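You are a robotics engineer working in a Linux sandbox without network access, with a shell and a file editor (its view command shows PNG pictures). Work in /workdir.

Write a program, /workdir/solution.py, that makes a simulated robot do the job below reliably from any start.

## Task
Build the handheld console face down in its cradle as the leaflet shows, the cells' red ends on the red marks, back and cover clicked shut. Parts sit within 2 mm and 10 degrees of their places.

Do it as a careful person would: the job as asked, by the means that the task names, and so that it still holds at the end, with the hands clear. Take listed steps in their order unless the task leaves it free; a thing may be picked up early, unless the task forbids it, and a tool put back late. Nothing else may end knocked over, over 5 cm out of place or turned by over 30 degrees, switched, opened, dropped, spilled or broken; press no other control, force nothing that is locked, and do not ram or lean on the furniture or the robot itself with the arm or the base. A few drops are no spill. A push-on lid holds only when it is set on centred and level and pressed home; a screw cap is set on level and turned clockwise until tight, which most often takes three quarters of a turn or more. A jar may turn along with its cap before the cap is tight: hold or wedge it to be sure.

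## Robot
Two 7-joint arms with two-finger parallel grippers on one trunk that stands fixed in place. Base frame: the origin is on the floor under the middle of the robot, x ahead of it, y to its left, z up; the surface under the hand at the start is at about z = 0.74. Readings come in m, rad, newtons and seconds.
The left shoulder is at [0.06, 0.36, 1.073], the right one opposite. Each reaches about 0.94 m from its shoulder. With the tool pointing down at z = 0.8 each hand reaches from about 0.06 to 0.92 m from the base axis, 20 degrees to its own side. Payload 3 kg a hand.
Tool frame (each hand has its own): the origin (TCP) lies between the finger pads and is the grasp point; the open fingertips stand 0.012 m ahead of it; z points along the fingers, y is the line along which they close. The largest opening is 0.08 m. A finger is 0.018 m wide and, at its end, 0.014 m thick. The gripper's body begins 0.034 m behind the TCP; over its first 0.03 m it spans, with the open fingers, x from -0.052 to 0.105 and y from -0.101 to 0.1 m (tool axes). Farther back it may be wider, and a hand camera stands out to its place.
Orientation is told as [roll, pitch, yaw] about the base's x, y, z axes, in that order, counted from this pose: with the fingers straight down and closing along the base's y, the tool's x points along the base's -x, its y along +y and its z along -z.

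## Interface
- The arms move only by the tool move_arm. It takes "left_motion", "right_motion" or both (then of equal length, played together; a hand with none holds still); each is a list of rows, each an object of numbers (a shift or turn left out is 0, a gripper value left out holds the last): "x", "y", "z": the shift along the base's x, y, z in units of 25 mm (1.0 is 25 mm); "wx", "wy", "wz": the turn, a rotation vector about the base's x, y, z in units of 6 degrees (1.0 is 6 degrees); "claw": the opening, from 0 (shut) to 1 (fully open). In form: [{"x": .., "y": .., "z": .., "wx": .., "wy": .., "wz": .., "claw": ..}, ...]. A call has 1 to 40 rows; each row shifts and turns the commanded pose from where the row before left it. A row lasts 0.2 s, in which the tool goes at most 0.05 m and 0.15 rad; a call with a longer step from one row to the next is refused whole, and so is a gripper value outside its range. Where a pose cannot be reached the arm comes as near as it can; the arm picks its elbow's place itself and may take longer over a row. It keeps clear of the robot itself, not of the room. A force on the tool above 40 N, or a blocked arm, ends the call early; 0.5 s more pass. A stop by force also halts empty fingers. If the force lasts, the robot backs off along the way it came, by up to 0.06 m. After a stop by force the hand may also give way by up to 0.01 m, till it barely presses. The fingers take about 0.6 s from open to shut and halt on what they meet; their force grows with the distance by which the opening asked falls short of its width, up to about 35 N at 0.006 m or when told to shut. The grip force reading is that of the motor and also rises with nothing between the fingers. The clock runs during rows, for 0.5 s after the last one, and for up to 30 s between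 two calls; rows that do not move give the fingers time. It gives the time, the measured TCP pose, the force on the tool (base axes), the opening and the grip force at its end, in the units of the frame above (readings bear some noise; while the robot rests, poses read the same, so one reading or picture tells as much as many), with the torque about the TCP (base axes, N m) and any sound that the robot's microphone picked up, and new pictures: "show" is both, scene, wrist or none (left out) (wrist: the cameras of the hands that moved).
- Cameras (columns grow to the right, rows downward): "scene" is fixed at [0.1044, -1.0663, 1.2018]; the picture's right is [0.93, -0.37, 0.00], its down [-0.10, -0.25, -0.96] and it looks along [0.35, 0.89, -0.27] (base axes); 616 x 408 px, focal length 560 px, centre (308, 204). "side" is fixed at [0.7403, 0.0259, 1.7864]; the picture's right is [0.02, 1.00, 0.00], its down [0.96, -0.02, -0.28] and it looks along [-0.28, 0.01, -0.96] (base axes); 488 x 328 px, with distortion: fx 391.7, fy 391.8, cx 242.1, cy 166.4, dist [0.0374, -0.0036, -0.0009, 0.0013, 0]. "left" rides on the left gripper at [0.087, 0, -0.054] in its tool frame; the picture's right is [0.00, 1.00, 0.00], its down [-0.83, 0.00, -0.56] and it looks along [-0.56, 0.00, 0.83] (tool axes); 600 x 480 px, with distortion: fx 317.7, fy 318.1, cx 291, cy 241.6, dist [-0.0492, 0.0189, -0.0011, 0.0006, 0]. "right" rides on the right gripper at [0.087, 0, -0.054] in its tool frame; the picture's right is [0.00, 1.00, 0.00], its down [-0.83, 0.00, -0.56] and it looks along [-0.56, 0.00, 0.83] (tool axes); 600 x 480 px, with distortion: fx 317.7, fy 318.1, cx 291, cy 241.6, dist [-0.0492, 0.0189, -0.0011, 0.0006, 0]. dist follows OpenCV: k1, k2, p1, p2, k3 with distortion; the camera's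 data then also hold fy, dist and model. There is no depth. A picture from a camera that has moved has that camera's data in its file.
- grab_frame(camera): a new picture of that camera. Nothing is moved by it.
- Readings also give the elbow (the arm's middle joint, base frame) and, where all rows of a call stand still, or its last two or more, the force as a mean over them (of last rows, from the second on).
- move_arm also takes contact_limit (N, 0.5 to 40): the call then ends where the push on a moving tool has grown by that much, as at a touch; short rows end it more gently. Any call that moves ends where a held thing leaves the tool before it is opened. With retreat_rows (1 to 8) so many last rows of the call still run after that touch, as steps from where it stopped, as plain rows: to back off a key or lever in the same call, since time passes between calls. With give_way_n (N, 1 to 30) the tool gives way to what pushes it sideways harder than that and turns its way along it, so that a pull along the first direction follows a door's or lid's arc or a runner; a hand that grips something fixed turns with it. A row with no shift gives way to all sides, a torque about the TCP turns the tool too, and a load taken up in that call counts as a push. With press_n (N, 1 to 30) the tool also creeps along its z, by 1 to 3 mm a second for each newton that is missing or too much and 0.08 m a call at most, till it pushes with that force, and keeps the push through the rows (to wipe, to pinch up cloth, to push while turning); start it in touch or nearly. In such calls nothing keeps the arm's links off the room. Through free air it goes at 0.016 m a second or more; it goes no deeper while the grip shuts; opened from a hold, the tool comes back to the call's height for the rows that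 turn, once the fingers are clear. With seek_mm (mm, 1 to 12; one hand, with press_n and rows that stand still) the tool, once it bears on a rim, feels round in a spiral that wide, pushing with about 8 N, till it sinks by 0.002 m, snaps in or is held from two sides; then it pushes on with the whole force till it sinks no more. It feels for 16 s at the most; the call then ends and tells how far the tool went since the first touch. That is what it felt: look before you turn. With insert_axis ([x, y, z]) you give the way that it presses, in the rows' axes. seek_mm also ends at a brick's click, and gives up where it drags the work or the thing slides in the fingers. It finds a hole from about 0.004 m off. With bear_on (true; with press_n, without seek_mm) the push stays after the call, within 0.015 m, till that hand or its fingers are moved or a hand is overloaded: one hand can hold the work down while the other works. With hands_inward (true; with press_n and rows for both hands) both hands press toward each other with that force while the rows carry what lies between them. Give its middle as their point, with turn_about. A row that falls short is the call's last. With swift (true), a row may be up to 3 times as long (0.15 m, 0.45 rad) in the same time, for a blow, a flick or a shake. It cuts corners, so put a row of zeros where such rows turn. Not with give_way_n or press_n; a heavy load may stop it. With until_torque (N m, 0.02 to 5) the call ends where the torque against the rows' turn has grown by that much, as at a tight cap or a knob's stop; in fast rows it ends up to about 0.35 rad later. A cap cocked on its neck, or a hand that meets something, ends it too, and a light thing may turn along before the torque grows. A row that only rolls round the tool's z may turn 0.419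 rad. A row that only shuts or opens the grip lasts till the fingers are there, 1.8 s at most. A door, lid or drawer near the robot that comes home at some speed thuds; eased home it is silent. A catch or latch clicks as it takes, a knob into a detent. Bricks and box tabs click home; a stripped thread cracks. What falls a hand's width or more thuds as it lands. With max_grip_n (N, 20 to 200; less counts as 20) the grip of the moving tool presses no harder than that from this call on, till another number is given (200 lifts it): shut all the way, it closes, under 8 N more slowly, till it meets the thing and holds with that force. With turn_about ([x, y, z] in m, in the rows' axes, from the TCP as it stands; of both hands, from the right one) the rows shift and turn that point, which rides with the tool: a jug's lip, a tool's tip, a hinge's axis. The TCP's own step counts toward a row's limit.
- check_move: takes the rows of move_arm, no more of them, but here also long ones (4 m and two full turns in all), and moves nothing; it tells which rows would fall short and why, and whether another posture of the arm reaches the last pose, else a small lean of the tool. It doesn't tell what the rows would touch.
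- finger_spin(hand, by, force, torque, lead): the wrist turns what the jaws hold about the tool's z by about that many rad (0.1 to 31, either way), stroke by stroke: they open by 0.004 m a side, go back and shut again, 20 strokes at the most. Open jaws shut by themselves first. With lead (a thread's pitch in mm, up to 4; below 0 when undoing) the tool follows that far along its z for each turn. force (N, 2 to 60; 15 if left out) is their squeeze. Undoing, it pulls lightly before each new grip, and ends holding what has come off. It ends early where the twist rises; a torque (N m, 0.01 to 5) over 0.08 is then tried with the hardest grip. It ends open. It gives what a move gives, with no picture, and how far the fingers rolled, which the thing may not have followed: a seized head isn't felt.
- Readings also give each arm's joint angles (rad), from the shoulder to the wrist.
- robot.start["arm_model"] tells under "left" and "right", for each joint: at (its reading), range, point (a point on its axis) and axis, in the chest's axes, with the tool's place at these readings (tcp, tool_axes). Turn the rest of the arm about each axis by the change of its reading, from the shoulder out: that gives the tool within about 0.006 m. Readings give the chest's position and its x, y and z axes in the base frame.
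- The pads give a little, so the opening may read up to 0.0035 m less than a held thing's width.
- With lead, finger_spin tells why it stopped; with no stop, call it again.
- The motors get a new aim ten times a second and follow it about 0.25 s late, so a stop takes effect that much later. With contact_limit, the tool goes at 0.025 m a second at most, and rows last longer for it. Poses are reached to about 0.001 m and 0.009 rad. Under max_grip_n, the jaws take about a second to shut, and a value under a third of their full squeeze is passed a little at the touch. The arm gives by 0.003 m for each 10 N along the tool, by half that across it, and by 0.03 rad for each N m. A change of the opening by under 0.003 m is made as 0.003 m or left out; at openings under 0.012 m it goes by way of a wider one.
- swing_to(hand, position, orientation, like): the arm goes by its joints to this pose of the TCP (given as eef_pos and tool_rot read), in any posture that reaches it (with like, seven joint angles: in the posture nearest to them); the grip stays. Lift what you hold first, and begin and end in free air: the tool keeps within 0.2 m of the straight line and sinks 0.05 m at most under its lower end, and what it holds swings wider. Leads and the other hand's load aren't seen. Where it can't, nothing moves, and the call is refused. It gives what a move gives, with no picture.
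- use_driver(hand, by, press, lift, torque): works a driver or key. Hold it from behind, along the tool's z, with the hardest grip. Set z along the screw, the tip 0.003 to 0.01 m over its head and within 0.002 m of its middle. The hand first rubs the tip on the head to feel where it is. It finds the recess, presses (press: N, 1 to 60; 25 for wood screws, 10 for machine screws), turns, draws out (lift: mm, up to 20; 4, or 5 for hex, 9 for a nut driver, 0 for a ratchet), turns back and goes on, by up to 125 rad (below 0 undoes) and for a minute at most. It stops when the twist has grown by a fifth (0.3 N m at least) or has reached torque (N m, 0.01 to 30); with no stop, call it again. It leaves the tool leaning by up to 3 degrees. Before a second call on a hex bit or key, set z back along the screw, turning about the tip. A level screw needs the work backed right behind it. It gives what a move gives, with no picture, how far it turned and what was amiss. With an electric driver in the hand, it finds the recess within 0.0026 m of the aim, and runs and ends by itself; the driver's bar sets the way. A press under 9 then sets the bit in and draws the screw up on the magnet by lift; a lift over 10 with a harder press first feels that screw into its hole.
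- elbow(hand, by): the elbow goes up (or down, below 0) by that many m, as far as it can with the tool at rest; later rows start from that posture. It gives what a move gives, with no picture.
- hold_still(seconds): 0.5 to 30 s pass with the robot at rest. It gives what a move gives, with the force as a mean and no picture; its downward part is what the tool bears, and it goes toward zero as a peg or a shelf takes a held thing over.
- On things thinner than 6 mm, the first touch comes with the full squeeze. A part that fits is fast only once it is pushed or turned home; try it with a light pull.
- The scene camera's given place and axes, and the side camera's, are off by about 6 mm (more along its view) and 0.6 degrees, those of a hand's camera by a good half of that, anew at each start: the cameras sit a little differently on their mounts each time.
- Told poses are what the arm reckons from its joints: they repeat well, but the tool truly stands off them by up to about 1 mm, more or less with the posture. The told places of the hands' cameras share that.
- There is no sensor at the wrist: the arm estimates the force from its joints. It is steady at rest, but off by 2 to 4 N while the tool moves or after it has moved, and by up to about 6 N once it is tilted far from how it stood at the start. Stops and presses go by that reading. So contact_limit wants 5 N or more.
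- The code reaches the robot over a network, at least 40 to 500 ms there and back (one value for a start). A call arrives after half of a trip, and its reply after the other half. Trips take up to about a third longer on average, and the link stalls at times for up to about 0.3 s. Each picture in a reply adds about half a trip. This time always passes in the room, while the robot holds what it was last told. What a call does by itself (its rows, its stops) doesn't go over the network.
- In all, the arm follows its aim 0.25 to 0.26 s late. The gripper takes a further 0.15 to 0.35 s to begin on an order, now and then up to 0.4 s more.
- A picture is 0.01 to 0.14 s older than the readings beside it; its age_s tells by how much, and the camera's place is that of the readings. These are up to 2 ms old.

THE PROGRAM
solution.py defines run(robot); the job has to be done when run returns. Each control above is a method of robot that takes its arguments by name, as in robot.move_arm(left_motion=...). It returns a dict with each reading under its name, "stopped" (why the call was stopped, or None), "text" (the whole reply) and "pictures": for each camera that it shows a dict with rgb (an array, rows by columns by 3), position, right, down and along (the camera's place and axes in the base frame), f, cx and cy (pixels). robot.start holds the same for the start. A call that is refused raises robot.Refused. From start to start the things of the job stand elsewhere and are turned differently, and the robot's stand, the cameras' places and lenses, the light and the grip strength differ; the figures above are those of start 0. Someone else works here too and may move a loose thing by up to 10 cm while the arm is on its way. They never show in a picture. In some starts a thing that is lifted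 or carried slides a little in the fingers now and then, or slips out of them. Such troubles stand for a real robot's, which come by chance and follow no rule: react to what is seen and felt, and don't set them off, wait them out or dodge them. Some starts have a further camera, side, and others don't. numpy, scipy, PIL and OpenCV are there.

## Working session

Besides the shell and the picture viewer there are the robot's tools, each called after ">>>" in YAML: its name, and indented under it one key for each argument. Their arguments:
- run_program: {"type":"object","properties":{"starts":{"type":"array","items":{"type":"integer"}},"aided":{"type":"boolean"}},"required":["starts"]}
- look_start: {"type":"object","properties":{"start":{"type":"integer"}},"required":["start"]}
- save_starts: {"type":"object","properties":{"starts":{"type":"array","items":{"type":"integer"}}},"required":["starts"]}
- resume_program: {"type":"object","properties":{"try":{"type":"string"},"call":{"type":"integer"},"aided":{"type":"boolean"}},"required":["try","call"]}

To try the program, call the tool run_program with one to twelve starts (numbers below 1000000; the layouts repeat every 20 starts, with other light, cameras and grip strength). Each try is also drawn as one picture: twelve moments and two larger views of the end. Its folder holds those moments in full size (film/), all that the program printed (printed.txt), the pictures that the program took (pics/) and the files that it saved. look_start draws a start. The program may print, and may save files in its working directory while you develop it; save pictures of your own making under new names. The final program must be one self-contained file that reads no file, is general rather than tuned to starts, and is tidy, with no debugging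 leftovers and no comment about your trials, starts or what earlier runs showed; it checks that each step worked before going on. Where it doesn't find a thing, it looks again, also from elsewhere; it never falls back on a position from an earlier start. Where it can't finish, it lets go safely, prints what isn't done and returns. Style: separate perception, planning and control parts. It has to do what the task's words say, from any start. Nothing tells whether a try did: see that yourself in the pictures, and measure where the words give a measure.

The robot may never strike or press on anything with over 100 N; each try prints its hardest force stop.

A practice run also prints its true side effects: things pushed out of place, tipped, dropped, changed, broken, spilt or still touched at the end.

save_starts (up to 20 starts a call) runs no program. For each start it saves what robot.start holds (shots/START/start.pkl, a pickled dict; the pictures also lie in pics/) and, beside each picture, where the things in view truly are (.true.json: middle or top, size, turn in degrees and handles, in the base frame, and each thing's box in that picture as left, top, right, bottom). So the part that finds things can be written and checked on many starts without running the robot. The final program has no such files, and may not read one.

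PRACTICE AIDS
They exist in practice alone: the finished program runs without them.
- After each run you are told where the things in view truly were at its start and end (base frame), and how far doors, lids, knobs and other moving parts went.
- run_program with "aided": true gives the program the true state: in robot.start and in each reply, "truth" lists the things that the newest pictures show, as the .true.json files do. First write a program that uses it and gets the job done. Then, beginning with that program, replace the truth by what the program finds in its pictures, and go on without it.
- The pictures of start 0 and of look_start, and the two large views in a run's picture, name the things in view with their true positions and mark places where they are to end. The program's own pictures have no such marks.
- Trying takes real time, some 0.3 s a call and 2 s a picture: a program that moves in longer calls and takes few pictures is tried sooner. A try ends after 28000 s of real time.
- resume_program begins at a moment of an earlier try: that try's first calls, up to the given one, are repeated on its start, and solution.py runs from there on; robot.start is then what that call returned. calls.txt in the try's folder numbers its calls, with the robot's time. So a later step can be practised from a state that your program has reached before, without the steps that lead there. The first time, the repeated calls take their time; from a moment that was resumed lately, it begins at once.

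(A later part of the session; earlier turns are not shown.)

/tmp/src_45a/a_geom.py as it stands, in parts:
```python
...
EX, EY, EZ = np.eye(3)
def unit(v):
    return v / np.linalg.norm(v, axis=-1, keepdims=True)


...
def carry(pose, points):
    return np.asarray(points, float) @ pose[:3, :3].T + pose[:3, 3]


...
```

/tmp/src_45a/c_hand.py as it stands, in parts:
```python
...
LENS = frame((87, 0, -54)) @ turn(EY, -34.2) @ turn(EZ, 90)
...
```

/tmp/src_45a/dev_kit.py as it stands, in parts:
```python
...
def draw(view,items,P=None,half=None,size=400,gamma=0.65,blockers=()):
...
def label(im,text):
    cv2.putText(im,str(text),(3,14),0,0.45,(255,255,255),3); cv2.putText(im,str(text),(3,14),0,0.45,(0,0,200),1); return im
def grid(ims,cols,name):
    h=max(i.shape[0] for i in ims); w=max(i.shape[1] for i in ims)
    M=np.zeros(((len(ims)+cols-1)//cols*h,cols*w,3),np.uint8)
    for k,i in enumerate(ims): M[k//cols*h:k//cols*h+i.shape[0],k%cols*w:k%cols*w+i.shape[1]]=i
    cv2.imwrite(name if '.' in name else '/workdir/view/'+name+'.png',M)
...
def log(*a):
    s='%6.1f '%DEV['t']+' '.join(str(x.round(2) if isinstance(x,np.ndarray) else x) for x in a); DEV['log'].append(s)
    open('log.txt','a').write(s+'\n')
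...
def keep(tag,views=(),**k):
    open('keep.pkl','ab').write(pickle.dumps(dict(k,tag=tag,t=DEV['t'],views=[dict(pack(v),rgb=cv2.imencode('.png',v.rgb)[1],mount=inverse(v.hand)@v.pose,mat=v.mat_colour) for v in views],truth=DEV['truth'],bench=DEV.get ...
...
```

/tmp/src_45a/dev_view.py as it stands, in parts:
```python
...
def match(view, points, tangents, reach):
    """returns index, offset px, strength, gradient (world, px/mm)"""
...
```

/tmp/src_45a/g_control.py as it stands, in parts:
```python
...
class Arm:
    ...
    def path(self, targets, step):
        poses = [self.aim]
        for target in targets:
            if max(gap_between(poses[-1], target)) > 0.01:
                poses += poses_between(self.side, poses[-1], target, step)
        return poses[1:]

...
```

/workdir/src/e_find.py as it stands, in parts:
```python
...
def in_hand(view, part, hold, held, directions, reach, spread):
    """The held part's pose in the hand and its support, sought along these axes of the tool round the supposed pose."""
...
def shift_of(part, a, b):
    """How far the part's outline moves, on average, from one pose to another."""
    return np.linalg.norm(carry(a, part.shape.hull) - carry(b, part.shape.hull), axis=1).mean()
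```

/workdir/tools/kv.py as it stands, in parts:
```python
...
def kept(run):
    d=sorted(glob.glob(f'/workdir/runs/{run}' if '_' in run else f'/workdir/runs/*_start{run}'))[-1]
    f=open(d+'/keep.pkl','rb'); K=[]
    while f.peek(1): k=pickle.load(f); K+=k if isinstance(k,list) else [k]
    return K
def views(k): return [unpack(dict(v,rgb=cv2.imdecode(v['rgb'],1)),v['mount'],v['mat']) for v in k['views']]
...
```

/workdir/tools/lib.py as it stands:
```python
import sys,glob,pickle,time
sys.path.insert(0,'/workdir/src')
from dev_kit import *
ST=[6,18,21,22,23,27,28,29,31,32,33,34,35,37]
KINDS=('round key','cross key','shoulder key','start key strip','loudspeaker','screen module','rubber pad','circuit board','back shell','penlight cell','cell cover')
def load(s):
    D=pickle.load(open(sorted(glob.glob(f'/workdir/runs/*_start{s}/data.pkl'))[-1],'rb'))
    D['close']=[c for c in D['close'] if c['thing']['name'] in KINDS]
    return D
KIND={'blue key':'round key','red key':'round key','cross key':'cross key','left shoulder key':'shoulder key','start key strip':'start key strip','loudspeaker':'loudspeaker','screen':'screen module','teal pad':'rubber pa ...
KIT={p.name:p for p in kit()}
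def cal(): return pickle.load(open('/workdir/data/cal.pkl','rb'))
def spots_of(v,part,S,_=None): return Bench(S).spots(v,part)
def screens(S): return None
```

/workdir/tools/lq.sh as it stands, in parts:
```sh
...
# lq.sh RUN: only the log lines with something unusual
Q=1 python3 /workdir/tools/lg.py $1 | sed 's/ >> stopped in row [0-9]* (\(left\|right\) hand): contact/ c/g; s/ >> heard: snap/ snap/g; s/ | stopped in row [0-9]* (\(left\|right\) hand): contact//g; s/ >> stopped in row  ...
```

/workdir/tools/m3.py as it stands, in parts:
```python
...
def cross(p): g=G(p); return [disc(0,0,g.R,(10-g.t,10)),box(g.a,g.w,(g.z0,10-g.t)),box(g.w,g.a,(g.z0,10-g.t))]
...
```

>>> resume_program:
  try: "043_start96"
  call: 318
  aided: true

```text
start 96: the program ran to its end; ended at 2140 s after 169 calls; force stops 0; side effects: none; picture: runs/045_start96/film.png
truly, at the start (base frame, m): cross key middle [0.571, -0.296, 0.759], turned -28.0 degrees; round key middle [0.624, -0.191, 0.759], turned 133.0 degrees; round key middle [0.553, 0.01, 0.759], turned 123.0 degrees; start key strip middle [0.663, -0.207, 0.759], turned -117.0 degrees; shoulder key middle [0.659, 0.023, 0.759], turned -72.0 degrees; shoulder key middle [0.626, -0.056, 0.759], turned -82.0 degrees; rubber pad middle [0.722, -0.139, 0.764], turned -90.0 degrees; rubber pad middle [0.722, -0.239, 0.764], turned -90.0 degrees; screen module middle [0.807, -0.149, 0.764], turned -90.0 degrees; loudspeaker middle [0.813, -0.329, 0.744], turned 14.0 degrees; circuit board middle [0.692, 0.271, 0.767], turned -90.0 degrees; back shell middle [0.821, 0.326, 0.765], turned -4.0 degrees; penlight cell middle [0.596, 0.216, 0.766], turned -90.0 degrees; penlight cell middle [0.596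, 0.126, 0.766], turned -90.0 degrees; cell cover middle [0.678, 0.396, 0.763], turned 35.0 degrees; patch lead middle [0.605, -0.456, 0.743]
truly, at the end (base frame, m): cross key middle [0.742, -0.013, 0.763], turned 0.0 degrees; round key middle [0.749, 0.103, 0.763], turned 152.0 degrees; round key middle [0.736, 0.087, 0.763], turned 143.0 degrees; start key strip middle [0.711, 0.041, 0.763], turned -90.0 degrees; shoulder key middle [0.776, 0.094, 0.768], turned -90.0 degrees; shoulder key middle [0.776, -0.013, 0.768], turned -90.0 degrees; rubber pad middle [0.722, -0.139, 0.764], turned -90.0 degrees; rubber pad middle [0.722, -0.239, 0.764], turned -90.0 degrees; screen module middle [0.746, 0.04, 0.766], turned 90.0 degrees; loudspeaker middle [0.713, 0.096, 0.767], turned 53.0 degrees; circuit board middle [0.692, 0.271, 0.767], turned -90.0 degrees; back shell middle [0.821, 0.326, 0.765], turned -4.0 degrees; penlight cell middle [0.596, 0.216, 0.766], turned -90.0 degrees; penlight cell middle [0.596, 0.126, 0.766], turned -90.0 degrees; cell cover middle [0.678, 0.396, 0.763], turned 35.0 degrees; front shell middle [0.738, 0.041, 0.77], turned -90.0 degrees
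CRASH    crew.persist(Fitter(sc,parts[k]).step,24,'seat'); bench.seated.append(parts[k])
    ~~~~~~~~~~~~^^^^^^^^^^^^^^^^^^^^^^^^^^^^^^^^^^^^
  File "solution.py", line 1678, in persist
    raise DeadEnd(f'could not {goal}: {reason}')
<run_path>.DeadEnd: could not seat: the fingers cannot get at the part

7 parts, t 2139.7 setbacks 16
```

```bash
cd /workdir; cut -c1-200 runs/045_start96/log.txt | head -60
```

```text
 872.9 SCREEN
 882.2    shell [-0.37 -0.46 -0.09 -0.05  0.27  0.44] 0.49
 882.2   CHECK [-0.19 -0.24  0.37] [ -0.3  -0.2 179.9] 0.67 col 1.00 TRUE [ 0.   0.1 -0. ] tilt 0
 882.2   plan DRAG left [-0. -4.  0.] lean 0
 923.6    touched [ 0.35  0.06 -0.04] [-2.4  1.2  4.2]
 923.6    drawing [-0. -4.  0.] [-2.4  1.2  4.2]
 925.0    drawn [-1.4  3.3  4.1]
 942.9   seen left [ 8.5 -0.6  3.7] tilt 0 doubt 0.07 sup 0.72 worth 6.76 n4 TRUE [-0.4 -0.3 -0.5] tilt 0
 942.9   plan DRAG left [0. 4. 0.] lean 0
 984.1    touched [ 0.72 -0.11 -0.3 ] [-0.8  1.   5.1]
 984.1    drawing [0. 4. 0.] [-0.8  1.   5.1]
 985.5    drawn [-0.7 -0.3  5.1]
1003.5   seen left [9.  0.5 3.5] tilt 0 doubt 0.07 sup 0.67 worth 6.19 n4 TRUE [ 0.   0.6 -0.2] tilt 0
1003.5   plan DRAG left [-6.  0.  0.] lean 0
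1044.6    touched [-0.43  0.46  0.16] [-3.5  1.4  4.5]
1044.6    drawing [-6.  0.  0.] [-3.5  1.4  4.5]
1046.2    drawn [0.  0.4 3.8]
1064.2   seen left [7.  0.8 3.6] tilt 0 doubt 0.07 sup 0.64 worth 6.10 n4 TRUE [ 0.   0.3 -0.3] tilt 0
1064.2   plan DRAG left [-3.06  7.39  0.  ] lean 0
1105.4      >> stopped in row 7 (left hand): the force on the tool changed by as much as was asked; the commanded pose now lies on the row's line, as far along as the tool got
1105.4    touched [0.07 0.19 0.01] [-0.1 -0.6  1.5]
1107.0    drawing [-3.06  7.39  0.  ] [-0.1 -0.5  3.9]
1108.6    drawn [-0.4 -1.5  3.3]
1126.7   seen left [7.1 1.1 3.6] tilt 0 doubt 0.37 sup 0.68 worth 6.36 n4 TRUE [-0.1  0.1 -0.3] tilt 0
1126.7   plan DRAG left [3.83 9.24 0.  ] lean 0
1167.7    touched [ 0.24 -0.23 -0.08] [-4.3 -0.3  3.2]
1167.7    drawing [3.83 9.24 0.  ] [-4.3 -0.3  3.2]
1169.7    drawn [-4.3 -4.7  3.7]
1187.8   seen left [8.1 1.  3.3] tilt 0 doubt 0.37 sup 0.67 worth 6.14 n4 TRUE [-0.1  0.1 -0.1] tilt 0
1187.8   plan DRAG left [ 5.54 -2.3   0.  ] lean 0
1229.2    touched [0.08 0.09 0.09] [-3.5 -1.9  3.2]
1229.2    drawing [ 5.54 -2.3   0.  ] [-3.5 -1.9  3.2]
1230.8    drawn [-6.7  0.1  4.7]
1249.0   seen left [9.1 0.3 3.3] tilt 0 doubt 0.45 sup 0.68 worth 5.78 n4 TRUE [-0.1  0.8 -0. ] tilt 0
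1249.0   plan DRAG left [-7.07 -7.07  0.  ] lean 0
1290.2    touched [ 0.58 -0.2   0.34] [-3.7  2.3  3. ]
1290.2    drawing [-7.07 -7.07  0.  ] [-3.7  2.3  3. ]
1291.5      >> stopped in row 3 (left hand): the force on the tool changed by as much as was asked; the commanded pose now lies on the row's line, as far along as the tool got
1291.5    drawn [-2.3  0.   2.3]
1309.7   seen left [8.6 0.2 3.5] tilt 0 doubt 0.07 sup 0.71 worth 6.42 n4 TRUE [ 0.4 -0.1 -0.2] tilt 0
1309.7   plan DRAG left [ 3.83 -9.24  0.  ] lean 0
1350.6      >> stopped in row 6 (left hand): the force on the tool changed by as much as was asked; the commanded pose now lies on the row's line, as far along as the tool got
1350.6    touched [-0.06  0.11  0.04] [-1.4  0.7 -0.4]
1352.2    drawing [ 3.83 -9.24  0.  ] [-1.3  0.6  1.2]
1354.2    drawn [-2.6  1.2  0.6]
1372.2   seen left [ 8.9 -0.8  3.5] tilt 0 doubt 0.39 sup 0.71 worth 6.17 n4 TRUE [ 0.1 -0.1 -0.2] tilt 0
1372.2   SETBACK the fingers cannot get at the part
1420.9   seen left [ 9.1 -0.5  3.4] tilt 0 doubt 0.57 sup 0.69 worth 5.95 n4 TRUE [-0.  -0.4 -0.1] tilt 0
1420.9   SETBACK the fingers cannot get at the part
1469.7   seen left [ 8.9 -1.   3.4] tilt 0 doubt 0.56 sup 0.67 worth 5.88 n4 TRUE [ 0.1  0.1 -0.1] tilt 0
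1469.7   SETBACK the fingers cannot get at the part
1518.3   seen left [ 9.  -1.   3.2] tilt 0 doubt 0.07 sup 0.67 worth 6.31 n4 TRUE [0.  0.1 0.1] tilt 0
1518.3   SETBACK the fingers cannot get at the part
1567.2   seen left [ 9.  -0.8  3.4] tilt 0 doubt 0.07 sup 0.70 worth 6.10 n4 TRUE [ 0.  -0.  -0.1] tilt 0
1567.2   SETBACK the fingers cannot get at the part
1616.1   seen left [ 9.  -0.8  3.5] tilt 0 doubt 0.57 sup 0.70 worth 6.13 n4 TRUE [ 0.1 -0.1 -0.2] tilt 0
1616.1   SETBACK the fingers cannot get at the part
1665.0   seen left [ 9.  -0.8  3.5] tilt 0 doubt 0.57 sup 0.72 worth 6.24 n4 TRUE [ 0.1 -0.1 -0.2] tilt 0
1665.0   SETBACK the fingers cannot get at the part
1713.9   seen left [ 9.1 -0.7  3.6] tilt 0 doubt 0.07 sup 0.71 worth 6.63 n4 TRUE [-0.  -0.2 -0.3] tilt 0
```

```bash
cd /workdir; cat src/f_plan.py
```

```text
from e_find import *

# ======================================================================
# Planning: reach, room, routes, viewpoints and grasps.
# ======================================================================

SHOULDER = dict(left=np.array([60.0, 360, 1073]), right=np.array([60.0, -360, 1073]))
PARKING = dict(left=(400.0, 504.0), right=(400.0, -504.0))
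MIDDLE_SWING = dict(left=-45.0, right=45.0)
NO_LOAD = np.empty((0, 3))


def bearing(side, hand):
    """The yaw at which the wrist would be in the middle of its range."""
    x, y, _ = hand[:3, 3] - SHOULDER[side]
    return np.degrees(np.arctan2(y, x)) + MIDDLE_SWING[side]


def swing(side, hand):
    """How far the wrist is turned from the middle of its range."""
    return wrap(yaw_of(hand @ DOWN) - bearing(side, hand))


def wrist_of(hand):
    return carry(hand, (0, 0, -207))


def slack(side, hand):
    """The length of arm that is left over with the hand at this pose."""
    wrist = wrist_of(hand) - SHOULDER[side]
    along = wrist @ hand[:3, 2]
    return 708 - np.hypot(np.linalg.norm(wrist - along * hand[:3, 2]) - 88, along)


def berth(side, hand):
    """How far the hand and its wrist keep from the other arm where that is parked."""
    x, y = next(place for other, place in PARKING.items() if other != side)
    return min(np.hypot(max(0, point[0] - x), point[1] - y) for point in (hand[:3, 3], wrist_of(hand)))


def in_reach(side, hand):
    return slack(side, hand) > 0 and abs(swing(side, hand)) < 150 and berth(side, hand) > 260


def poses_between(side, start, end, step=40.0):
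    """Poses on the straight way from start to end, turning the way round that the wrist allows."""
    yaws = [bearing(side, pose) + swing(side, pose) for pose in (start, end)]
    leans = [twist_between(np.eye(4), pose @ DOWN @ turn(EZ, -yaw)) for pose, yaw in zip((start, end), yaws)]
    change = leans[1] - leans[0]
    count = int(max(np.linalg.norm(change[:3]) / step,
                    (abs(yaws[1] - yaws[0]) + np.degrees(np.linalg.norm(change[3:]))) / (0.2 * step))) + 1
    return [nudged(np.eye(4), leans[0] + t * change) @ turn(EZ, yaws[0] + t * (yaws[1] - yaws[0])) @ DOWN
            for t in np.arange(1, count + 1) / count]


class Relief:
    """The height of whatever stands highest at each place of a square, with the solids grown by a margin."""

    def __init__(self, solids, middle, half, cell, margin, headroom):
        self.corner, self.cell = np.array(middle[:2]) - half, cell
        self.heights = np.zeros((int(2 * half / cell) + 1,) * 2)
        for solid in solids:
            extent = abs(solid.pose[:2, :3]) @ (solid.half + margin)
            low, high = (np.clip(self.index(solid.pose[:2, 3] + s * extent) + (s > 0), 0, len(self.heights)) for s in SIDES)
            if (high > low).all():
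                places = np.stack(np.mgrid[low[0]:high[0], low[1]:high[1], 0:1], -1)[:, :, 0] * cell + (*self.corner, 0)
                enter, leave = solid.pierce(places, EZ, margin)
                patch = self.heights[low[0]:high[0], low[1]:high[1]]
                np.maximum(patch, np.where(enter < leave, leave - margin + headroom, 0), out=patch)

    def index(self, places):
        return np.rint((places - self.corner) / self.cell).astype(int)

    def room(self, points):
        """By how much the points could sink together before one meets something."""
        i, j = np.clip(self.index(points[:, :2]), 0, len(self.heights) - 1).T
        return (points[:, 2] - self.heights[i, j]).min()


@lru_cache(maxsize=None)
def hand_skin(inner, outer):
    """Points on the fingertips, and on the rest of the hand."""
    return (np.concatenate([s.skin(2) for s in fingertips(inner, outer)]),
            np.concatenate([s.skin(7) for s in shanks(outer)] + [s.skin(14) for s in PALM[:-2]]
                           + [s.skin(40) for s in PALM[-2:]]))


class Site:
    """The things on the bench, coarse all over and fine round one place, for trying the hand in."""

    def __init__(self, solids, middle=(0, 0), margin=1.0):
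        self.solids, self.middle, self.margin = solids, middle, margin
        self.coarse = Relief(solids, (600, 0), 750, 3, 8, 2.5)

    @cached_property
    def fine(self):
        return Relief(self.solids, self.middle, 100, 0.5, self.margin, 0.6)

    def room(self, hand, inner, outer):
        """By how much the hand could sink while its fingers go from one opening to the other."""
        tips, rest = hand_skin(inner, outer)
        return min(self.fine.room(carry(hand, tips)), self.coarse.room(carry(hand, rest)))

    def headroom(self, hand, opening=FULL_OPENING, load=NO_LOAD):
        """By how much the travelling hand, with the points of its load, clears everything."""
        tips, rest = hand_skin(opening, opening)
        return self.coarse.room(carry(hand, np.concatenate([tips[::5], rest, load])))

    def route(self, side, start, end, opening=FULL_OPENING, load=NO_LOAD):
        """Poses that lead from start to end: up as little as need be, across, and down."""
        detours = [[], [hand_pose((min(start[0, 3], end[0, 3]) - 120, (start[1, 3] + end[1, 3]) / 2, 0))]]
        low, high = sorted((start[2, 3], end[2, 3]))
        for rise, detour in sorted(product(range(0, 300, 10), detours), key=lambda o: o[0] + 60 * len(o[1])):
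            heights = [max(pose[2, 3], low + rise) for pose in (start, end)]
            heights[1:1] = [max(heights)] * len(detour)
            stops = [shifted(pose, (z - pose[2, 3]) * EZ) for pose, z in zip([start, *detour, end], heights)]
            way = (pose for a, b in zip(stops, stops[1:]) for pose in [a] + poses_between(side, a, b, 20))
            if all(self.headroom(pose, opening, load) > 6 for pose in way):
                break
        return stops + [end]

    def in_sight(self, target, eye):
        return not any(s.hides(target, eye) for s in self.solids if s.distance(target) > 8)


def looking(target, distance, yaw, pitch):
    """The hand's pose that has the target in the middle of its camera's picture."""
    hand = hand_pose((0, 0, 0), yaw, pitch)
    return shifted(hand, target - carry(hand @ LENS, (0, 0, distance)))


def viewpoints(side, site, hand, target, distance, count, spread=0.0):
    """Hand poses that show the target: first from above, then from sides as unlike as little turning allows."""
    options, chosen = [], []
    for yaw, pitch in product(range(0, 360, 20), (34, 22, 8, -8, -22)):
        for farther in (0, 25, 60):
            pose = looking(target, distance + farther, yaw, pitch)
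            if in_reach(side, pose) and site.headroom(pose) > 5 and site.in_sight(target, carry(pose, LENS[:3, 3])):
                cramp = max(0, 350 - np.linalg.norm((wrist_of(pose) - SHOULDER[side])[:2]))
                options.append((pose, 0.4 * farther + 30 * (pitch < -10) + 0.2 * cramp))
                break

    def axis(pose):
        return (pose @ LENS)[:3, 2]

    def unlike(pose):
        return min(np.degrees(np.arccos(min(1.0, axis(pose) @ axis(c)))) + spread * gap_between(pose, c)[1] for c in chosen)

    def worth(pose, fault):
        effort = abs(swing(side, pose) - swing(side, (chosen or [hand])[-1]))
        if not chosen:
            return -np.degrees(np.arccos(min(1.0, -axis(pose)[2]))) - 0.08 * effort - fault
        return unlike(pose) - 0.12 * effort - fault

    while options and len(chosen) < count:
        chosen.append(max(options, key=lambda option: worth(*option))[0])
        options = [(pose, fault) for pose, fault in options if unlike(pose) > 11]
    return chosen


Transfer = namedtuple('Transfer', 'seats side hold grasp opening goal drop')
SEATING_PITCHES = (0, -5, 5, -10, 10, -15, 15, -22, 22, -30, 30)


def released(hold):
    """The opening that lets go of a part."""
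    return max(hold.width + 3.6, 13.0)


def release_room(site, hand, hold):
    """By how much the hand could sink while it lets go; the fingers may overshoot their opening."""
    return site.room(hand, hold.width, released(hold) + 4) - 0.5


def grasp_at(hold, angle, pitch, spot, slide=0.0):
    """The hand's pose in the part's axes, at the least bite on a spot of the faces, which slides across the pad."""
    back = np.array([np.sin(np.radians(pitch)), np.cos(np.radians(pitch))]) + 1e-9
    border = min((hold.half * np.sign(back) - spot) / back)
    return (hold.base @ turn(EZ, angle) @ hand_pose((spot[0], 0, spot[1]), 0, pitch)
            @ frame((slide, 0, hold.bite - border - TIP)))


def set_on(part, pose, place):
    """The pose shifted so that the part stands just over the place."""
    return shifted(pose, place - np.r_[carry(pose, part.middle)[:2], carry(pose, part.skin)[:, 2].min() - 0.4])


def strain(side, hand):
    """A cost that grows as the arm nears the end of its reach or its wrist's range."""
    return max(0, 30 - slack(side, hand)) / 30 + max(0, abs(swing(side, hand)) - 120) / 30


class Planner:
    """Plans how a part gets from where it lies into its seat, or to a better place to be taken from.

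    It keeps the fingers a margin from the fixed things and the boxes. It shuns the hand's poses that have failed,
    and the tilts at which the part has been set down before.
    """

    def __init__(self, bench, part, pose, side, boxes, margin, failed, tilts):
        self.bench, self.part, self.pose, self.side, self.failed, self.tilts = bench, part, pose, side, failed, tilts
        self.solids = bench.fixed() + boxes
        self.around = Site(self.solids, pose[:3, 3], margin)
        self.with_part = Site(part.shape.placed(pose), pose[:3, 3])
        self.seat = bench.shell @ part.seat

    @cached_property
    def seat_grasps(self):
        """(cost, side, hold, grasp, room) of the grasps with which the part can be let go over its seat."""
        site, found = Site(self.bench.fixed(), self.seat[:3, 3]), []
        for hold in (hold for hold in self.part.holds[:2] if hold.from_above):
            for angle, pitch, slide in product(hold.angles, SEATING_PITCHES, hold.slides):
                grasp = grasp_at(hold, angle, pitch, (slide, 0))
                sides = [side for side in SHOULDER if in_reach(side, self.seat @ grasp)]
                if sides:
                    room = release_room(site, self.seat @ grasp, hold)
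                    cost = max(0, -room) + 0.22 * abs(pitch) + 0.03 * abs(slide) - 0.2 * np.clip(room, 0, hold.extra)
                    found += [(cost + strain(side, self.seat @ grasp), side, hold, grasp, room) for side in sides]
        return sorted(found, key=lambda f: f[0])

    def take(self, pose, hold, grasp, spare):
        """The grasp, made deeper by up to the spare length, and the opening to approach with; or None."""
        def room(deeper, opening):
            hand = pose @ grasp @ frame(deeper * EZ)
            skin = carry(inverse(hand) @ pose, self.part.skin)
            if any(tip.distance(skin).min() < 0.4 for tip in fingertips(hold.width + 2, opening)):
                return -np.inf
            return min(self.around.room(hand, hold.width, opening), self.with_part.room(hand, opening, opening))

        if any(np.less(gap_between(pose @ grasp, hand), (5, 14)).all() for hand in self.failed):
            return None
        for opening in (min(FULL_OPENING, hold.width + 9), hold.width + 4):
            if room(0, opening) >= -hold.graze:
                deeper = np.clip(min(spare, room(0, opening)), 0, hold.extra)
                return grasp @ frame(deeper * EZ * (room(deeper, opening) > -0.01)), opening
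        return None

    def transfers(self, places, leeway, lean):
        """The ways to go on with the part, the best first. If it leans by more than so much, it is set upright first."""
        if tilt_of(self.pose) < lean:
            yield from islice(self.seatings(leeway), 6)
        for place in places():
            yield from islice(self.restagings(place), 3)
        if tilt_of(self.pose) < 30:
            yield from islice(self.seatings(15), 12)

    def seatings(self, leeway):
        """Transfers straight into the seat that cost at most the leeway more than the best grasp, the best first."""
        options = []
        for cost, side, hold, grasp, room in self.seat_grasps:
            if cost < self.seat_grasps[0][0] + leeway and len(options) < 1500:
                for way in self.part.ways:
                    hand = self.pose @ way @ grasp
                    if hand[2, 2] < -0.8 and in_reach(side, hand):
                        effort = 0.003 * abs(swing(side, hand) - swing(side, self.seat @ grasp)) + 0.3 * (side != self.side)
                        options.append((cost + effort + strain(side, hand) + 0.03 * tilt_of(hand @ DOWN), side, hold, grasp, room, way))
        for _, side, hold, grasp, room, way in sorted(options, key=lambda o: o[0]):
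            taken = self.take(self.pose @ way, hold, grasp, room)
            if taken:
                yield Transfer(True, side, hold, way @ taken[0], taken[1], self.part.seat @ inverse(way), max(0, -room))

    def restagings(self, place):
        """Transfers that set the part down at the place as nearly upright as can be, the best first."""
        site, options, hull = Site(self.solids, place), [], self.part.shape.hull
        puts = np.arange(-54, 61, 6)
        ups = np.array([hand_pose((0, 0, 0), 0, put)[2, :3] for put in puts])
        tips, rest = hand_skin(0, 0)
        depths = np.maximum((-tips @ ups.T).max(0) - 2, (-rest @ ups.T).max(0) + 2.5)
        for hold, (angle, pitch) in ((h, way) for h in self.part.holds for way in product(h.angles, range(-180, 180, 6))):
            axes = hold.base @ hand_pose((0, 0, 0), angle, pitch)
            lean, roll = tilt_of(self.pose @ axes @ DOWN), abs(self.pose[2] @ axes[:, 1])
            if lean < 56 and roll < 0.6:
                up = ups @ axes[:3, :3].T
                lies = np.degrees(np.arccos(np.clip((up @ self.part.ways[:, :3, 2].T).max(1), -1, 1)))
                floor = (up @ hull.T).min(1)
                costs = 0.1 * lies + 5 * (up @ self.part.middle - floor) / self.part.shape.radius + 0.02 * (lean + abs(puts)) + 4 * roll
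                costs += 3 * (lies > 3) * sum(abs(lies - tilt) < 9 for tilt in self.tilts)
                for spot, slide in product(hold.spots, (0, -3, 3, -6, 6)):
                    grasp = grasp_at(hold, angle, pitch, spot, slide)
                    extra = 0.06 * abs(slide) + 1.7 * abs(spot).sum() / self.part.shape.radius
                    clear = [k for k in np.argsort(costs) if up[k] @ grasp[:3, 3] - floor[k] > depths[k]]
                    options += [(costs[k] + extra, puts[k], hold, grasp) for k in clear[:3]]
        for _, put, hold, grasp in sorted(options, key=lambda o: o[0]):
            sides = [side for side in sorted(SHOULDER, key=lambda s: s != self.side) if in_reach(side, self.pose @ grasp)]
            if sides and self.take(self.pose, hold, grasp, 0):
                for side in sorted(sides, key=lambda s: strain(s, self.pose @ grasp)):
                    transfer = self.set_down(site, side, hold, grasp, put, place)
                    if transfer:
                        yield transfer

    def rescues(self, place):
        """Transfers that take the part by whatever the fingers can reach of it, and set it down as it is at the place."""
        options, middle = [], carry(self.pose, self.part.middle)
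        for hold in self.part.nips:
            for angle, pitch in product(hold.angles, range(-180, 180, 12)):
                axes = self.pose @ hold.base @ hand_pose((0, 0, 0), angle, pitch)
                lean, roll = tilt_of(axes @ DOWN), abs(axes[2, 1])
                for spot, slide in product(hold.spots, (0, -4, 4, -7, 7)) if lean < 46 and roll < 0.6 else ():
                    grasp = grasp_at(hold, angle, pitch, spot, slide)
                    lever = np.linalg.norm((carry(self.pose @ hold.base @ turn(EZ, angle), (spot[0], 0, spot[1])) - middle)[:2])
                    options.append((0.02 * lean + 2 * roll + 0.1 * abs(slide) + 0.05 * lever + 2 / (1 + hold.width), hold, grasp))
        goal = set_on(self.part, self.pose, place)
        for _, hold, grasp in sorted(options, key=lambda o: o[0]):
            sides = [side for side in SHOULDER if in_reach(side, self.pose @ grasp) and in_reach(side, goal @ grasp)]
            taken = sides and self.take(self.pose, hold, grasp, hold.extra)
            if taken:
                side = min(sides, key=lambda s: strain(s, self.pose @ grasp) + 0.3 * (s != self.side))
                yield Transfer(False, side, hold, *taken, inverse(self.bench.shell) @ goal, 0)

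    def set_down(self, site, side, hold, grasp, pitch, place):
        """The transfer that ends with the hand at this pitch and the part on the place, turned as for its seat; or None."""
        def goal_at(yaw):
            return set_on(self.part, hand_pose((0, 0, 0), yaw, pitch) @ inverse(grasp), place)

        def awkwardness(goal):
            turned = min(abs(wrap(yaw_of(goal @ way) - yaw_of(self.seat))) for way in self.part.ways[:4])
            return strain(side, goal @ grasp) + 0.003 * (turned + abs(swing(side, goal @ grasp) - swing(side, self.pose @ grasp)))

        for goal in sorted((g for g in map(goal_at, range(0, 360, 15)) if in_reach(side, g @ grasp)), key=awkwardness):
            room = site.room(goal @ grasp, hold.width, released(hold))
            if room > -1.0 - hold.graze and site.fine.room(carry(goal, self.part.skin)) > -1:
                deeper, opening = self.take(self.pose, hold, grasp, room)
                return Transfer(False, side, hold, deeper, opening, inverse(self.bench.shell) @ goal, max(0, -room))
        return None


def is_obstructed(bench, part, transfer):
    """Whether a loose thing is in the way of the part or the hand where the transfer ends."""
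    goal, hold = bench.shell @ transfer.goal, transfer.hold
    site = Site(bench.boxes, goal[:3, 3])
    return not transfer.seats and min(site.fine.room(carry(goal, part.skin)),
                                      site.room(goal @ transfer.grasp, hold.width, released(hold))) < -1


def pressing(bench, part, sides):
    """The side and pose of a shut hand on the middle of the seated part that has room to sink, and that room."""
    seat = bench.shell @ part.seat
    site, top = Site(bench.fixed(), seat[:3, 3], 1.5), carry(seat, (part.crown + TIP) * EZ)
    hands = [hand_pose(top, yaw_of(seat) + yaw) for yaw in range(0, 360, 180 if part.lodges else 15)]

    def cost(side, hand, room):
        return strain(side, hand) + 0.002 * abs(swing(side, hand)) + 0.3 * (side != sides[0]) - min(2, room)

    return min(((side, hand, site.room(hand, 0, 0)) for side in sides for hand in hands), key=lambda option: cost(*option))


def open_ways(bench, part, pose):
    """Level shifts of the part that nothing blocks, those first that leave most room round it."""
    points, cell = carry(pose, part.skin), 0.5
    ground = Relief(bench.fixed() + bench.boxes, pose[:3, 3], part.shape.radius + 70, cell, 0, 0)
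    gaps = cell * cv2.distanceTransform(np.uint8(ground.heights < points[:, 2].max() - 4), cv2.DIST_L2, 5)
    least, options = min(0, ground.room(points)) - 1.5, []
    for direction in turns(16)[:, :3, 0]:
        for length in range(4, 33, 2):
            moved = points + length * direction
            options.append((np.minimum(gaps[tuple(ground.index(moved[:, :2]).T)], 25).mean() - 0.05 * length, length * direction))
            if ground.room(moved) < least:
                break
    return [shift for _, shift in sorted(options, key=lambda option: -option[0])]


def draggings(bench, part, pose, shifts):
    """(side, pose, shift) for a shut hand on the top of the part that has room for one of the shifts."""
    points = carry(pose, part.skin)
    top = points[points[:, 2] > points[:, 2].max() - 0.5].mean(0)
    site, options = Site(bench.fixed() + bench.boxes, top), []
    touches = [(0, 0), (0, -6), (0, 6), (25, -FINGER_HALF), (-25, FINGER_HALF)]
    for side, yaw, (pitch, x), y in product(SHOULDER, range(0, 360, 15), touches, (0, -6, 6, -11, 11)):
        hand = hand_pose(top, yaw, pitch) @ frame((-x, -y, -TIP))
        if in_reach(side, hand) and site.room(hand, 0, 0) > 1:
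            options.append((strain(side, hand) + 0.002 * abs(swing(side, hand)) + 0.1 * (abs(x) + abs(y)), side, hand))
    for shift, (_, side, hand) in product(shifts, sorted(options, key=lambda option: option[0])):
        way = [shifted(hand, share * shift) for share in (1, 0.66, 0.33)]
        if all(in_reach(side, stop) and site.room(stop, 0, 0) > 1 for stop in way):
            yield side, hand, shift


def free_places(bench, sides, near, radius=0.0):
    """Places on the board that the arms reach well, those with room to spare for this radius and near a point first."""
    solids = bench.boxes + bench.console_screens() + bench.placed([LEAFLET])
    places = carry(bench.cradle, [(x, y, BOARD) for x in range(-150, 80, 10) for y in range(-300, 301, 10)])
    room = np.min([solid.distance(places + 3 * EZ) for solid in solids], 0)
    far = np.max([np.linalg.norm((places - SHOULDER[side])[:, :2], axis=1) for side in sides], 0)
    way = sum(np.linalg.norm(places - point, axis=1) for point in (bench.cradle[:3, 3], near))
    worth = np.minimum(room, max(70, radius + 15)) - np.maximum(far - 700, 0) - 0.02 * way
    chosen = []
    for place in places[np.argsort(-worth)[:400]]:
        if all(np.linalg.norm(place - other) > 45 for other in chosen):
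            chosen.append(place)
    return chosen[:4]
```

```bash
cd /workdir; grep -n -B14 -A8 "40 N\|above\|force on the tool is\|overload" runs/043_start78/log.txt | cut -c1-230 | head -80; grep -h ">>" runs/043_start*/log.txt | sed 's/^ *[0-9.]* *>> //; s/row [0-9]*/row N/; s/left hand/X/; s/right hand/X/' | cut -c1-110 | sort | uniq -c | sort -rn
```

```text
277-1379.6   seen left [-140.6  174.6   -0.3] tilt 0 doubt 0.33 sup 0.52 worth 3.68 n3 TRUE [0.5 1.3 0.1] tilt 9
278-1379.6   plan SEAT left w 50 open 59 lean 0>0 yaw -0>-180 drop 5.6 tcp [ 0.   0.  17.7]  
279-1386.3    shell [ 0.43 -0.38 -0.37  0.19  0.03  0.14] 0.45
280-1394.1    refined [-0.32 -0.13 -0.02 -0.    0.   -0.23] 0.53
281-1398.1    settle 1 [ 0.22  0.21 -0.24] [-0.4   0.   -0.06]
282-1399.9    gripped 49.4 of 50.0 18.0
283-1401.5    lifted [ 0.01 -0.09  0.38  0.25 -0.04 -0.38] 0.60 49.4
284-1403.5      >> stopped in row 5 (left hand): the held thing left the tool; the commanded pose is now the measured one
285-1403.5   SETBACK the part did not get where it should
286-1414.4   seen left [-140.8  166.9   -1.2] tilt 0 doubt 0.33 sup 0.57 worth 4.13 n3 TRUE [-0.3  0.9  0.8] tilt 33
287-1414.4   plan SEAT left w 50 open 59 lean 0>0 yaw 0>-180 drop 5.6 tcp [ 0.   0.  17.7]  
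288-1424.3    shell [ 0.35 -0.01 -0.39 -0.11  0.04  0.28] 0.45
289-1432.2    refined [ 0.05  0.21  0.01  0.    0.   -0.41] 0.62
290-1435.8    settle 0 [ 0.28 -0.3  -0.18] [-0.12  0.17 -0.04]
291:1437.4      >> stopped in row 1 (left hand): the force on the tool passed its limit at 40 N (the readings are from after the stop); the commanded pose is now the measured one
292-1437.4    gripped 49.4 of 50.0 18.1
293-1439.0    lifted [ 0.01 -0.03 -0.06  0.24 -0.08 -0.37] 0.63 49.4
294-1448.8    hover [-0.26  0.02  0.07 -0.4   0.52  0.34] 0.53 49.4
295-1452.5    settle 3 [-0.   -0.12 -0.15] [-0.22  0.32 -0.09]
296-1453.3    hover [-0.03  0.08 -0.04 -0.5   0.07 -0.19] 0.58 49.4
297-1453.3    down [ 0.2   0.05  7.33 -0.22  0.32 -0.09] [-3.  -0.3  1.7] entry 7.5 drop 7.5
298-1464.2    shell [-0.25 -0.08 -0.41  0.07  0.04  0.12] 0.53
299-1464.2   CHECK [-0.2   0.25  6.47] [-0.2 -0.6 -0.5] 0.49 col 0.84 TRUE [0.2 1.3 7. ] tilt 35
     49 stopped in row N (X): the force on the tool changed by as much as was asked; the commanded pose now lies on th
     47 heard: snap
     12 stopped in row N (X): the held thing left the tool; the commanded pose is now the measured one
      1 stopped in row N (X): the force on the tool passed its limit at 40 N (the readings are from after the stop); t
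      1 heard: snap | stopped in row N (X): the force on the tool changed by as much as was asked; the commanded pose 
```

```bash
cd /workdir; grep -B3 "has slid" runs/04[3]_start*/log.txt runs/031*/log.txt | grep -v "^--" | grep "hover\|lifted" | cut -c6-150; python3 - <<'E'
import glob,re,collections,numpy as np
D=collections.defaultdict(list)
for f in glob.glob('/workdir/runs/0[234]*/log.txt'):
    if f.split('/')[-2]<'027': continue
    part=None
    for l in open(f):
        m=re.match(r'\s*[\d.]+ ([A-Z ]+)$',l.rstrip())
        if m: part=m.group(1)
        m=re.search(r'lifted \[.*\] (-?[\d.]+) ',l)
        if m: D[part].append(float(m.group(1)))
for p,a in D.items(): print(p,len(a),np.sort(a)[:9],np.median(a))
E
```

```text
043_start78/log.txt- 744.0    hover [-0.03 -0.18 -0.02  0.28  0.08  0.6 ] 0.27 8.1
043_start78/log.txt- 748.5    hover [ 3.85 -0.17  5.06  0.61 -0.35  0.51] 0.33 8.1
043_start78/log.txt-1344.5    lifted [ 0.01 -0.09 -0.11  0.16 -0.09 -0.39] 0.68 49.4
043_start78/log.txt-1354.3    hover [ 0.63  0.1   1.03  0.    0.18 -0.08] 0.57 49.1
043_start84/log.txt- 391.1    hover [-0.02 -0.03  0.    0.06  0.24  0.01] 0.34 8.0
043_start84/log.txt- 394.3    hover [ 3.88 -0.19  5.36 -0.23  0.91  0.21] 0.25 8.0
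043_start84/log.txt- 444.9    hover [-0.1  -0.07  0.09  0.03 -0.31  0.52] 0.31 8.0
043_start84/log.txt- 450.3    hover [ 3.85 -0.11  5.2   0.91 -0.3  -0.47] 0.28 8.0
043_start86/log.txt- 461.1    hover [-0.13 -0.08 -0.25  0.03 -0.73  0.39] 0.38 7.9
043_start86/log.txt- 465.5    hover [ 3.93  0.08  5.51 -1.04  0.59 -0.08] 0.36 7.9
043_start86/log.txt- 809.8    lifted [ 0.   -0.03  4.1  -0.19  0.08  0.09] 0.03 31.7
043_start86/log.txt- 812.5    hover [ 0.37 -0.17  0.03 -0.49 -0.31 -0.11] 0.19 31.7
043_start87/log.txt- 407.4    hover [-0.12  0.02  0.09  0.24 -0.08 -0.31] 0.28 8.1
043_start87/log.txt- 410.1    hover [ 4.12  0.11  5.43 -0.49  0.68 -0.52] 0.37 8.1
043_start88/log.txt- 449.3    hover [-0.43  0.23 -0.09 -2.55  0.41  1.24] 0.33 26.4
043_start88/log.txt- 461.6    hover [-0.54  0.63 -0.46 -4.63  0.4   0.32] 0.28 26.4
043_start88/log.txt- 911.1    lifted [ 0.01  0.12 -0.8  -0.23 -0.22 -0.26] 0.31 8.0
043_start88/log.txt- 914.7    hover [ 0.59 -0.07  1.23  0.53  0.17  0.19] 0.29 8.0
043_start88/log.txt-1250.5    hover [-0.4  -0.13  0.04  0.63 -0.22  0.22] 0.32 60.8
043_start88/log.txt-1265.6    hover [ 0.82  0.    1.92  0.15  0.78 -0.26] 0.43 60.8
043_start90/log.txt- 861.8    lifted [ 0.   -0.06  2.92  0.2   0.03 -0.22] 0.02 30.2
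043_start90/log.txt- 866.2    hover [ 9.73  0.12 12.77  0.37 -0.49  0.36] 0.13 30.2
031_start63/log.txt-1160.3    lifted [ 0.03  0.13 -0.09  0.11 -0.15 -0.05] 0.68 49.5
031_start63/log.txt-1163.6    hover [-0.72  0.24  0.2  -0.74  0.92 -0.28] 0.44 49.5
031_start65/log.txt-1612.9    lifted [-0.1  -0.1  -0.41 -0.21  0.16  0.48] 0.56 43.2
031_start65/log.txt-1616.3    hover [ 1.25 -0.11  2.45  0.61 -0.1   0.44] 0.33 43.2
031_start66/log.txt-1148.6    lifted [ 0.03 -0.17 -0.51  0.08 -0.15 -0.19] 0.66 49.4
031_start66/log.txt-1158.5    hover [ 0.32  0.08  1.04 -0.58  0.77 -0.2 ] 0.52 49.4
031_start68/log.txt- 384.8    lifted [-0.   -0.12 -0.79 -0.04  0.06  0.01] 0.22 26.5
031_start68/log.txt- 387.9    hover [-0.63  0.2  -0.97 -0.28  0.41 -0.3 ] 0.20 26.5
BLUE KEY 43 [0.26 0.4  0.43 0.46 0.48 0.48 0.48 0.5  0.5 ] 0.57
RED KEY 41 [0.45 0.45 0.45 0.46 0.49 0.5  0.5  0.51 0.52] 0.56
CROSS KEY 53 [0.2  0.22 0.27 0.3  0.3  0.37 0.38 0.4  0.41] 0.53
LEFT SHOULDER KEY 71 [0.28 0.29 0.3  0.3  0.3  0.31 0.31 0.31 0.32] 0.4
RIGHT SHOULDER KEY 75 [0.2  0.27 0.28 0.29 0.3  0.3  0.3  0.31 0.31] 0.39
START KEY STRIP 49 [0.   0.04 0.24 0.25 0.27 0.28 0.3  0.3  0.31] 0.39
LOUDSPEAKER 59 [0.23 0.27 0.32 0.32 0.33 0.33 0.34 0.35 0.36] 0.64
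SCREEN 37 [0.46 0.48 0.51 0.54 0.54 0.54 0.54 0.55 0.56] 0.59
TEAL PAD 35 [0.02 0.17 0.25 0.31 0.38 0.39 0.39 0.4  0.4 ] 0.43
PURPLE PAD 31 [0.03 0.22 0.23 0.24 0.24 0.27 0.27 0.28 0.36] 0.39
CIRCUIT BOARD 32 [0.4  0.48 0.48 0.49 0.49 0.51 0.52 0.53 0.54] 0.575
BACK SHELL 30 [0.37 0.37 0.41 0.43 0.44 0.44 0.45 0.45 0.45] 0.47
NEAR CELL 36 [0.47 0.59 0.6  0.62 0.62 0.63 0.63 0.63 0.63] 0.66
FAR CELL 30 [0.47 0.55 0.55 0.56 0.56 0.59 0.59 0.59 0.59] 0.615
COVER 42 [0.32 0.35 0.41 0.43 0.43 0.45 0.46 0.47 0.49] 0.58
```

```bash
cd /workdir/tools; cat > w21.py <<'E'
from kv import *
ims=[]
for run,t0,t1 in (('043_start84',380,395),('043_start86',455,466),('043_start87',400,411),('043_start78',740,749)):
    for k in [k for k in kept(run) if k['tag'] in('hover',) and t0<=k['t']<=t1][-2:]:
        v=views(k)[0]; part=KIT[k['part']]; c=carry(v.hand@k['held'],part.middle)
        ims.append(label(draw(v,[(part.shape,k['pose'])],c,22,330),'%s %.0f'%(run[-2:],k['t']))); ims.append(draw(v,[],c,22,330))
grid(ims,4,'kv')
E
python3 w21.py
```

```text
(no output)
```

View /workdir/view/kv.png

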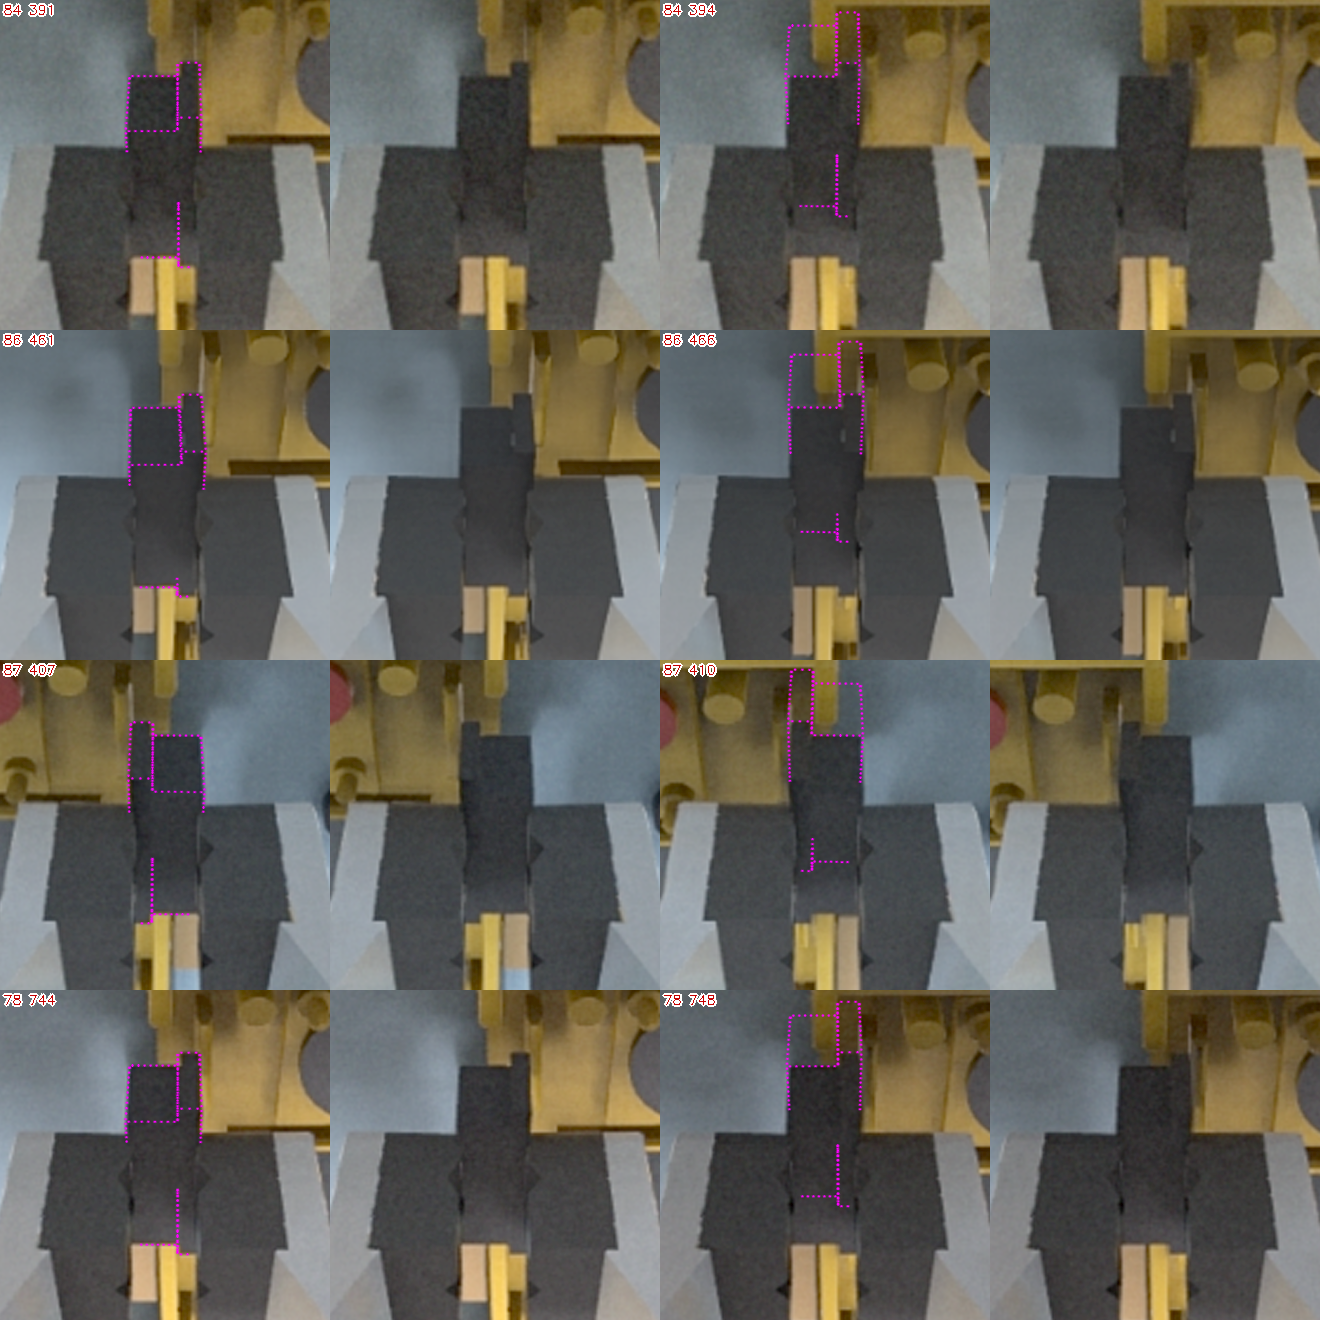

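```bash
cd /workdir/tools; cat > w22.py <<'E'
# as_carried with other reaches on the 'hover' records
from kv import *
import os,collections,e_find
from multiprocessing import Pool
runs=[d for d in sorted(glob.glob('/workdir/runs/0[234]*_start*')) if os.path.exists(d+'/keep.pkl') and d.split('/')[-1]>='027']
def one(d):
    out=[]
    for k in kept(d.split('/')[-1]):
        if k['tag']!='hover': continue
        part=KIT[k['part']]; v=views(k)[0]; held=k['held']; hold=min(part.holds,key=lambda h:abs(h.width-v.opening-1.5))
        across=unit(np.cross(EY,carry(held,part.middle)-LENS[:3,3])); R=[]
        for reach in (0.4,5,8):
            p,s=in_hand(v,part,hold,held,[across],reach,(0.5,0.5,0.5,2,2,2)); R.append((shift_of(part,held,p),s))
        out.append((d[-11:],k['part'],k['t'],R))
    return out
with Pool(2) as P: O=sum(P.map(one,runs,1),[])
D=collections.defaultdict(list)
for run,part,t,R in O:
    if max(r[0] for r in R)>1.4: print(run,part,round(t),np.round(R,2).tolist())
    else: D[part].append(R[1][1])
for p,a in D.items(): print(p,len(a),np.sort(a)[:6].round(2))
E
OMP_NUM_THREADS=1 python3 w22.py
```

```text
027_start56 near cell 1684 [[0.37, 0.11], [1.83, 0.54], [1.83, 0.54]]
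031_start65 cover 1616 [[0.6, 0.15], [2.85, 0.33], [2.85, 0.33]]
043_start78 right shoulder key 748 [[0.14, 0.3], [0.14, 0.3], [6.39, 0.33]]
043_start84 right shoulder key 394 [[0.36, 0.27], [0.36, 0.27], [6.42, 0.25]]
043_start84 right shoulder key 450 [[0.21, 0.26], [0.21, 0.26], [6.51, 0.28]]
043_start86 right shoulder key 466 [[0.47, 0.39], [0.47, 0.39], [6.67, 0.36]]
043_start86 purple pad 812 [[0.51, -0.01], [4.87, 0.03], [8.24, 0.19]]
043_start87 left shoulder key 410 [[0.11, 0.3], [0.11, 0.3], [6.81, 0.37]]
043_start88 screen 1266 [[0.55, 0.32], [2.03, 0.43], [2.03, 0.43]]
043_start90 teal pad 866 [[0.11, 0.06], [0.11, 0.06], [7.86, 0.13]]
blue key 68 [0.42 0.44 0.44 0.46 0.48 0.5 ]
red key 66 [0.34 0.35 0.36 0.38 0.41 0.41]
cross key 70 [0.2  0.28 0.3  0.33 0.36 0.39]
left shoulder key 65 [0.22 0.28 0.28 0.29 0.3  0.32]
right shoulder key 69 [0.25 0.25 0.25 0.26 0.27 0.27]
start key strip 57 [0.32 0.37 0.39 0.4  0.41 0.42]
loudspeaker 54 [0.49 0.55 0.56 0.56 0.57 0.58]
screen 56 [0.32 0.48 0.52 0.54 0.56 0.56]
teal pad 54 [0.18 0.23 0.37 0.37 0.41 0.41]
purple pad 56 [0.23 0.28 0.29 0.29 0.32 0.32]
circuit board 54 [0.37 0.39 0.44 0.45 0.46 0.47]
back shell 54 [0.35 0.37 0.38 0.38 0.39 0.4 ]
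near cell 56 [0.46 0.46 0.49 0.49 0.49 0.5 ]
far cell 55 [0.4  0.41 0.41 0.42 0.43 0.43]
cover 54 [0.33 0.4  0.44 0.45 0.46 0.46]
```

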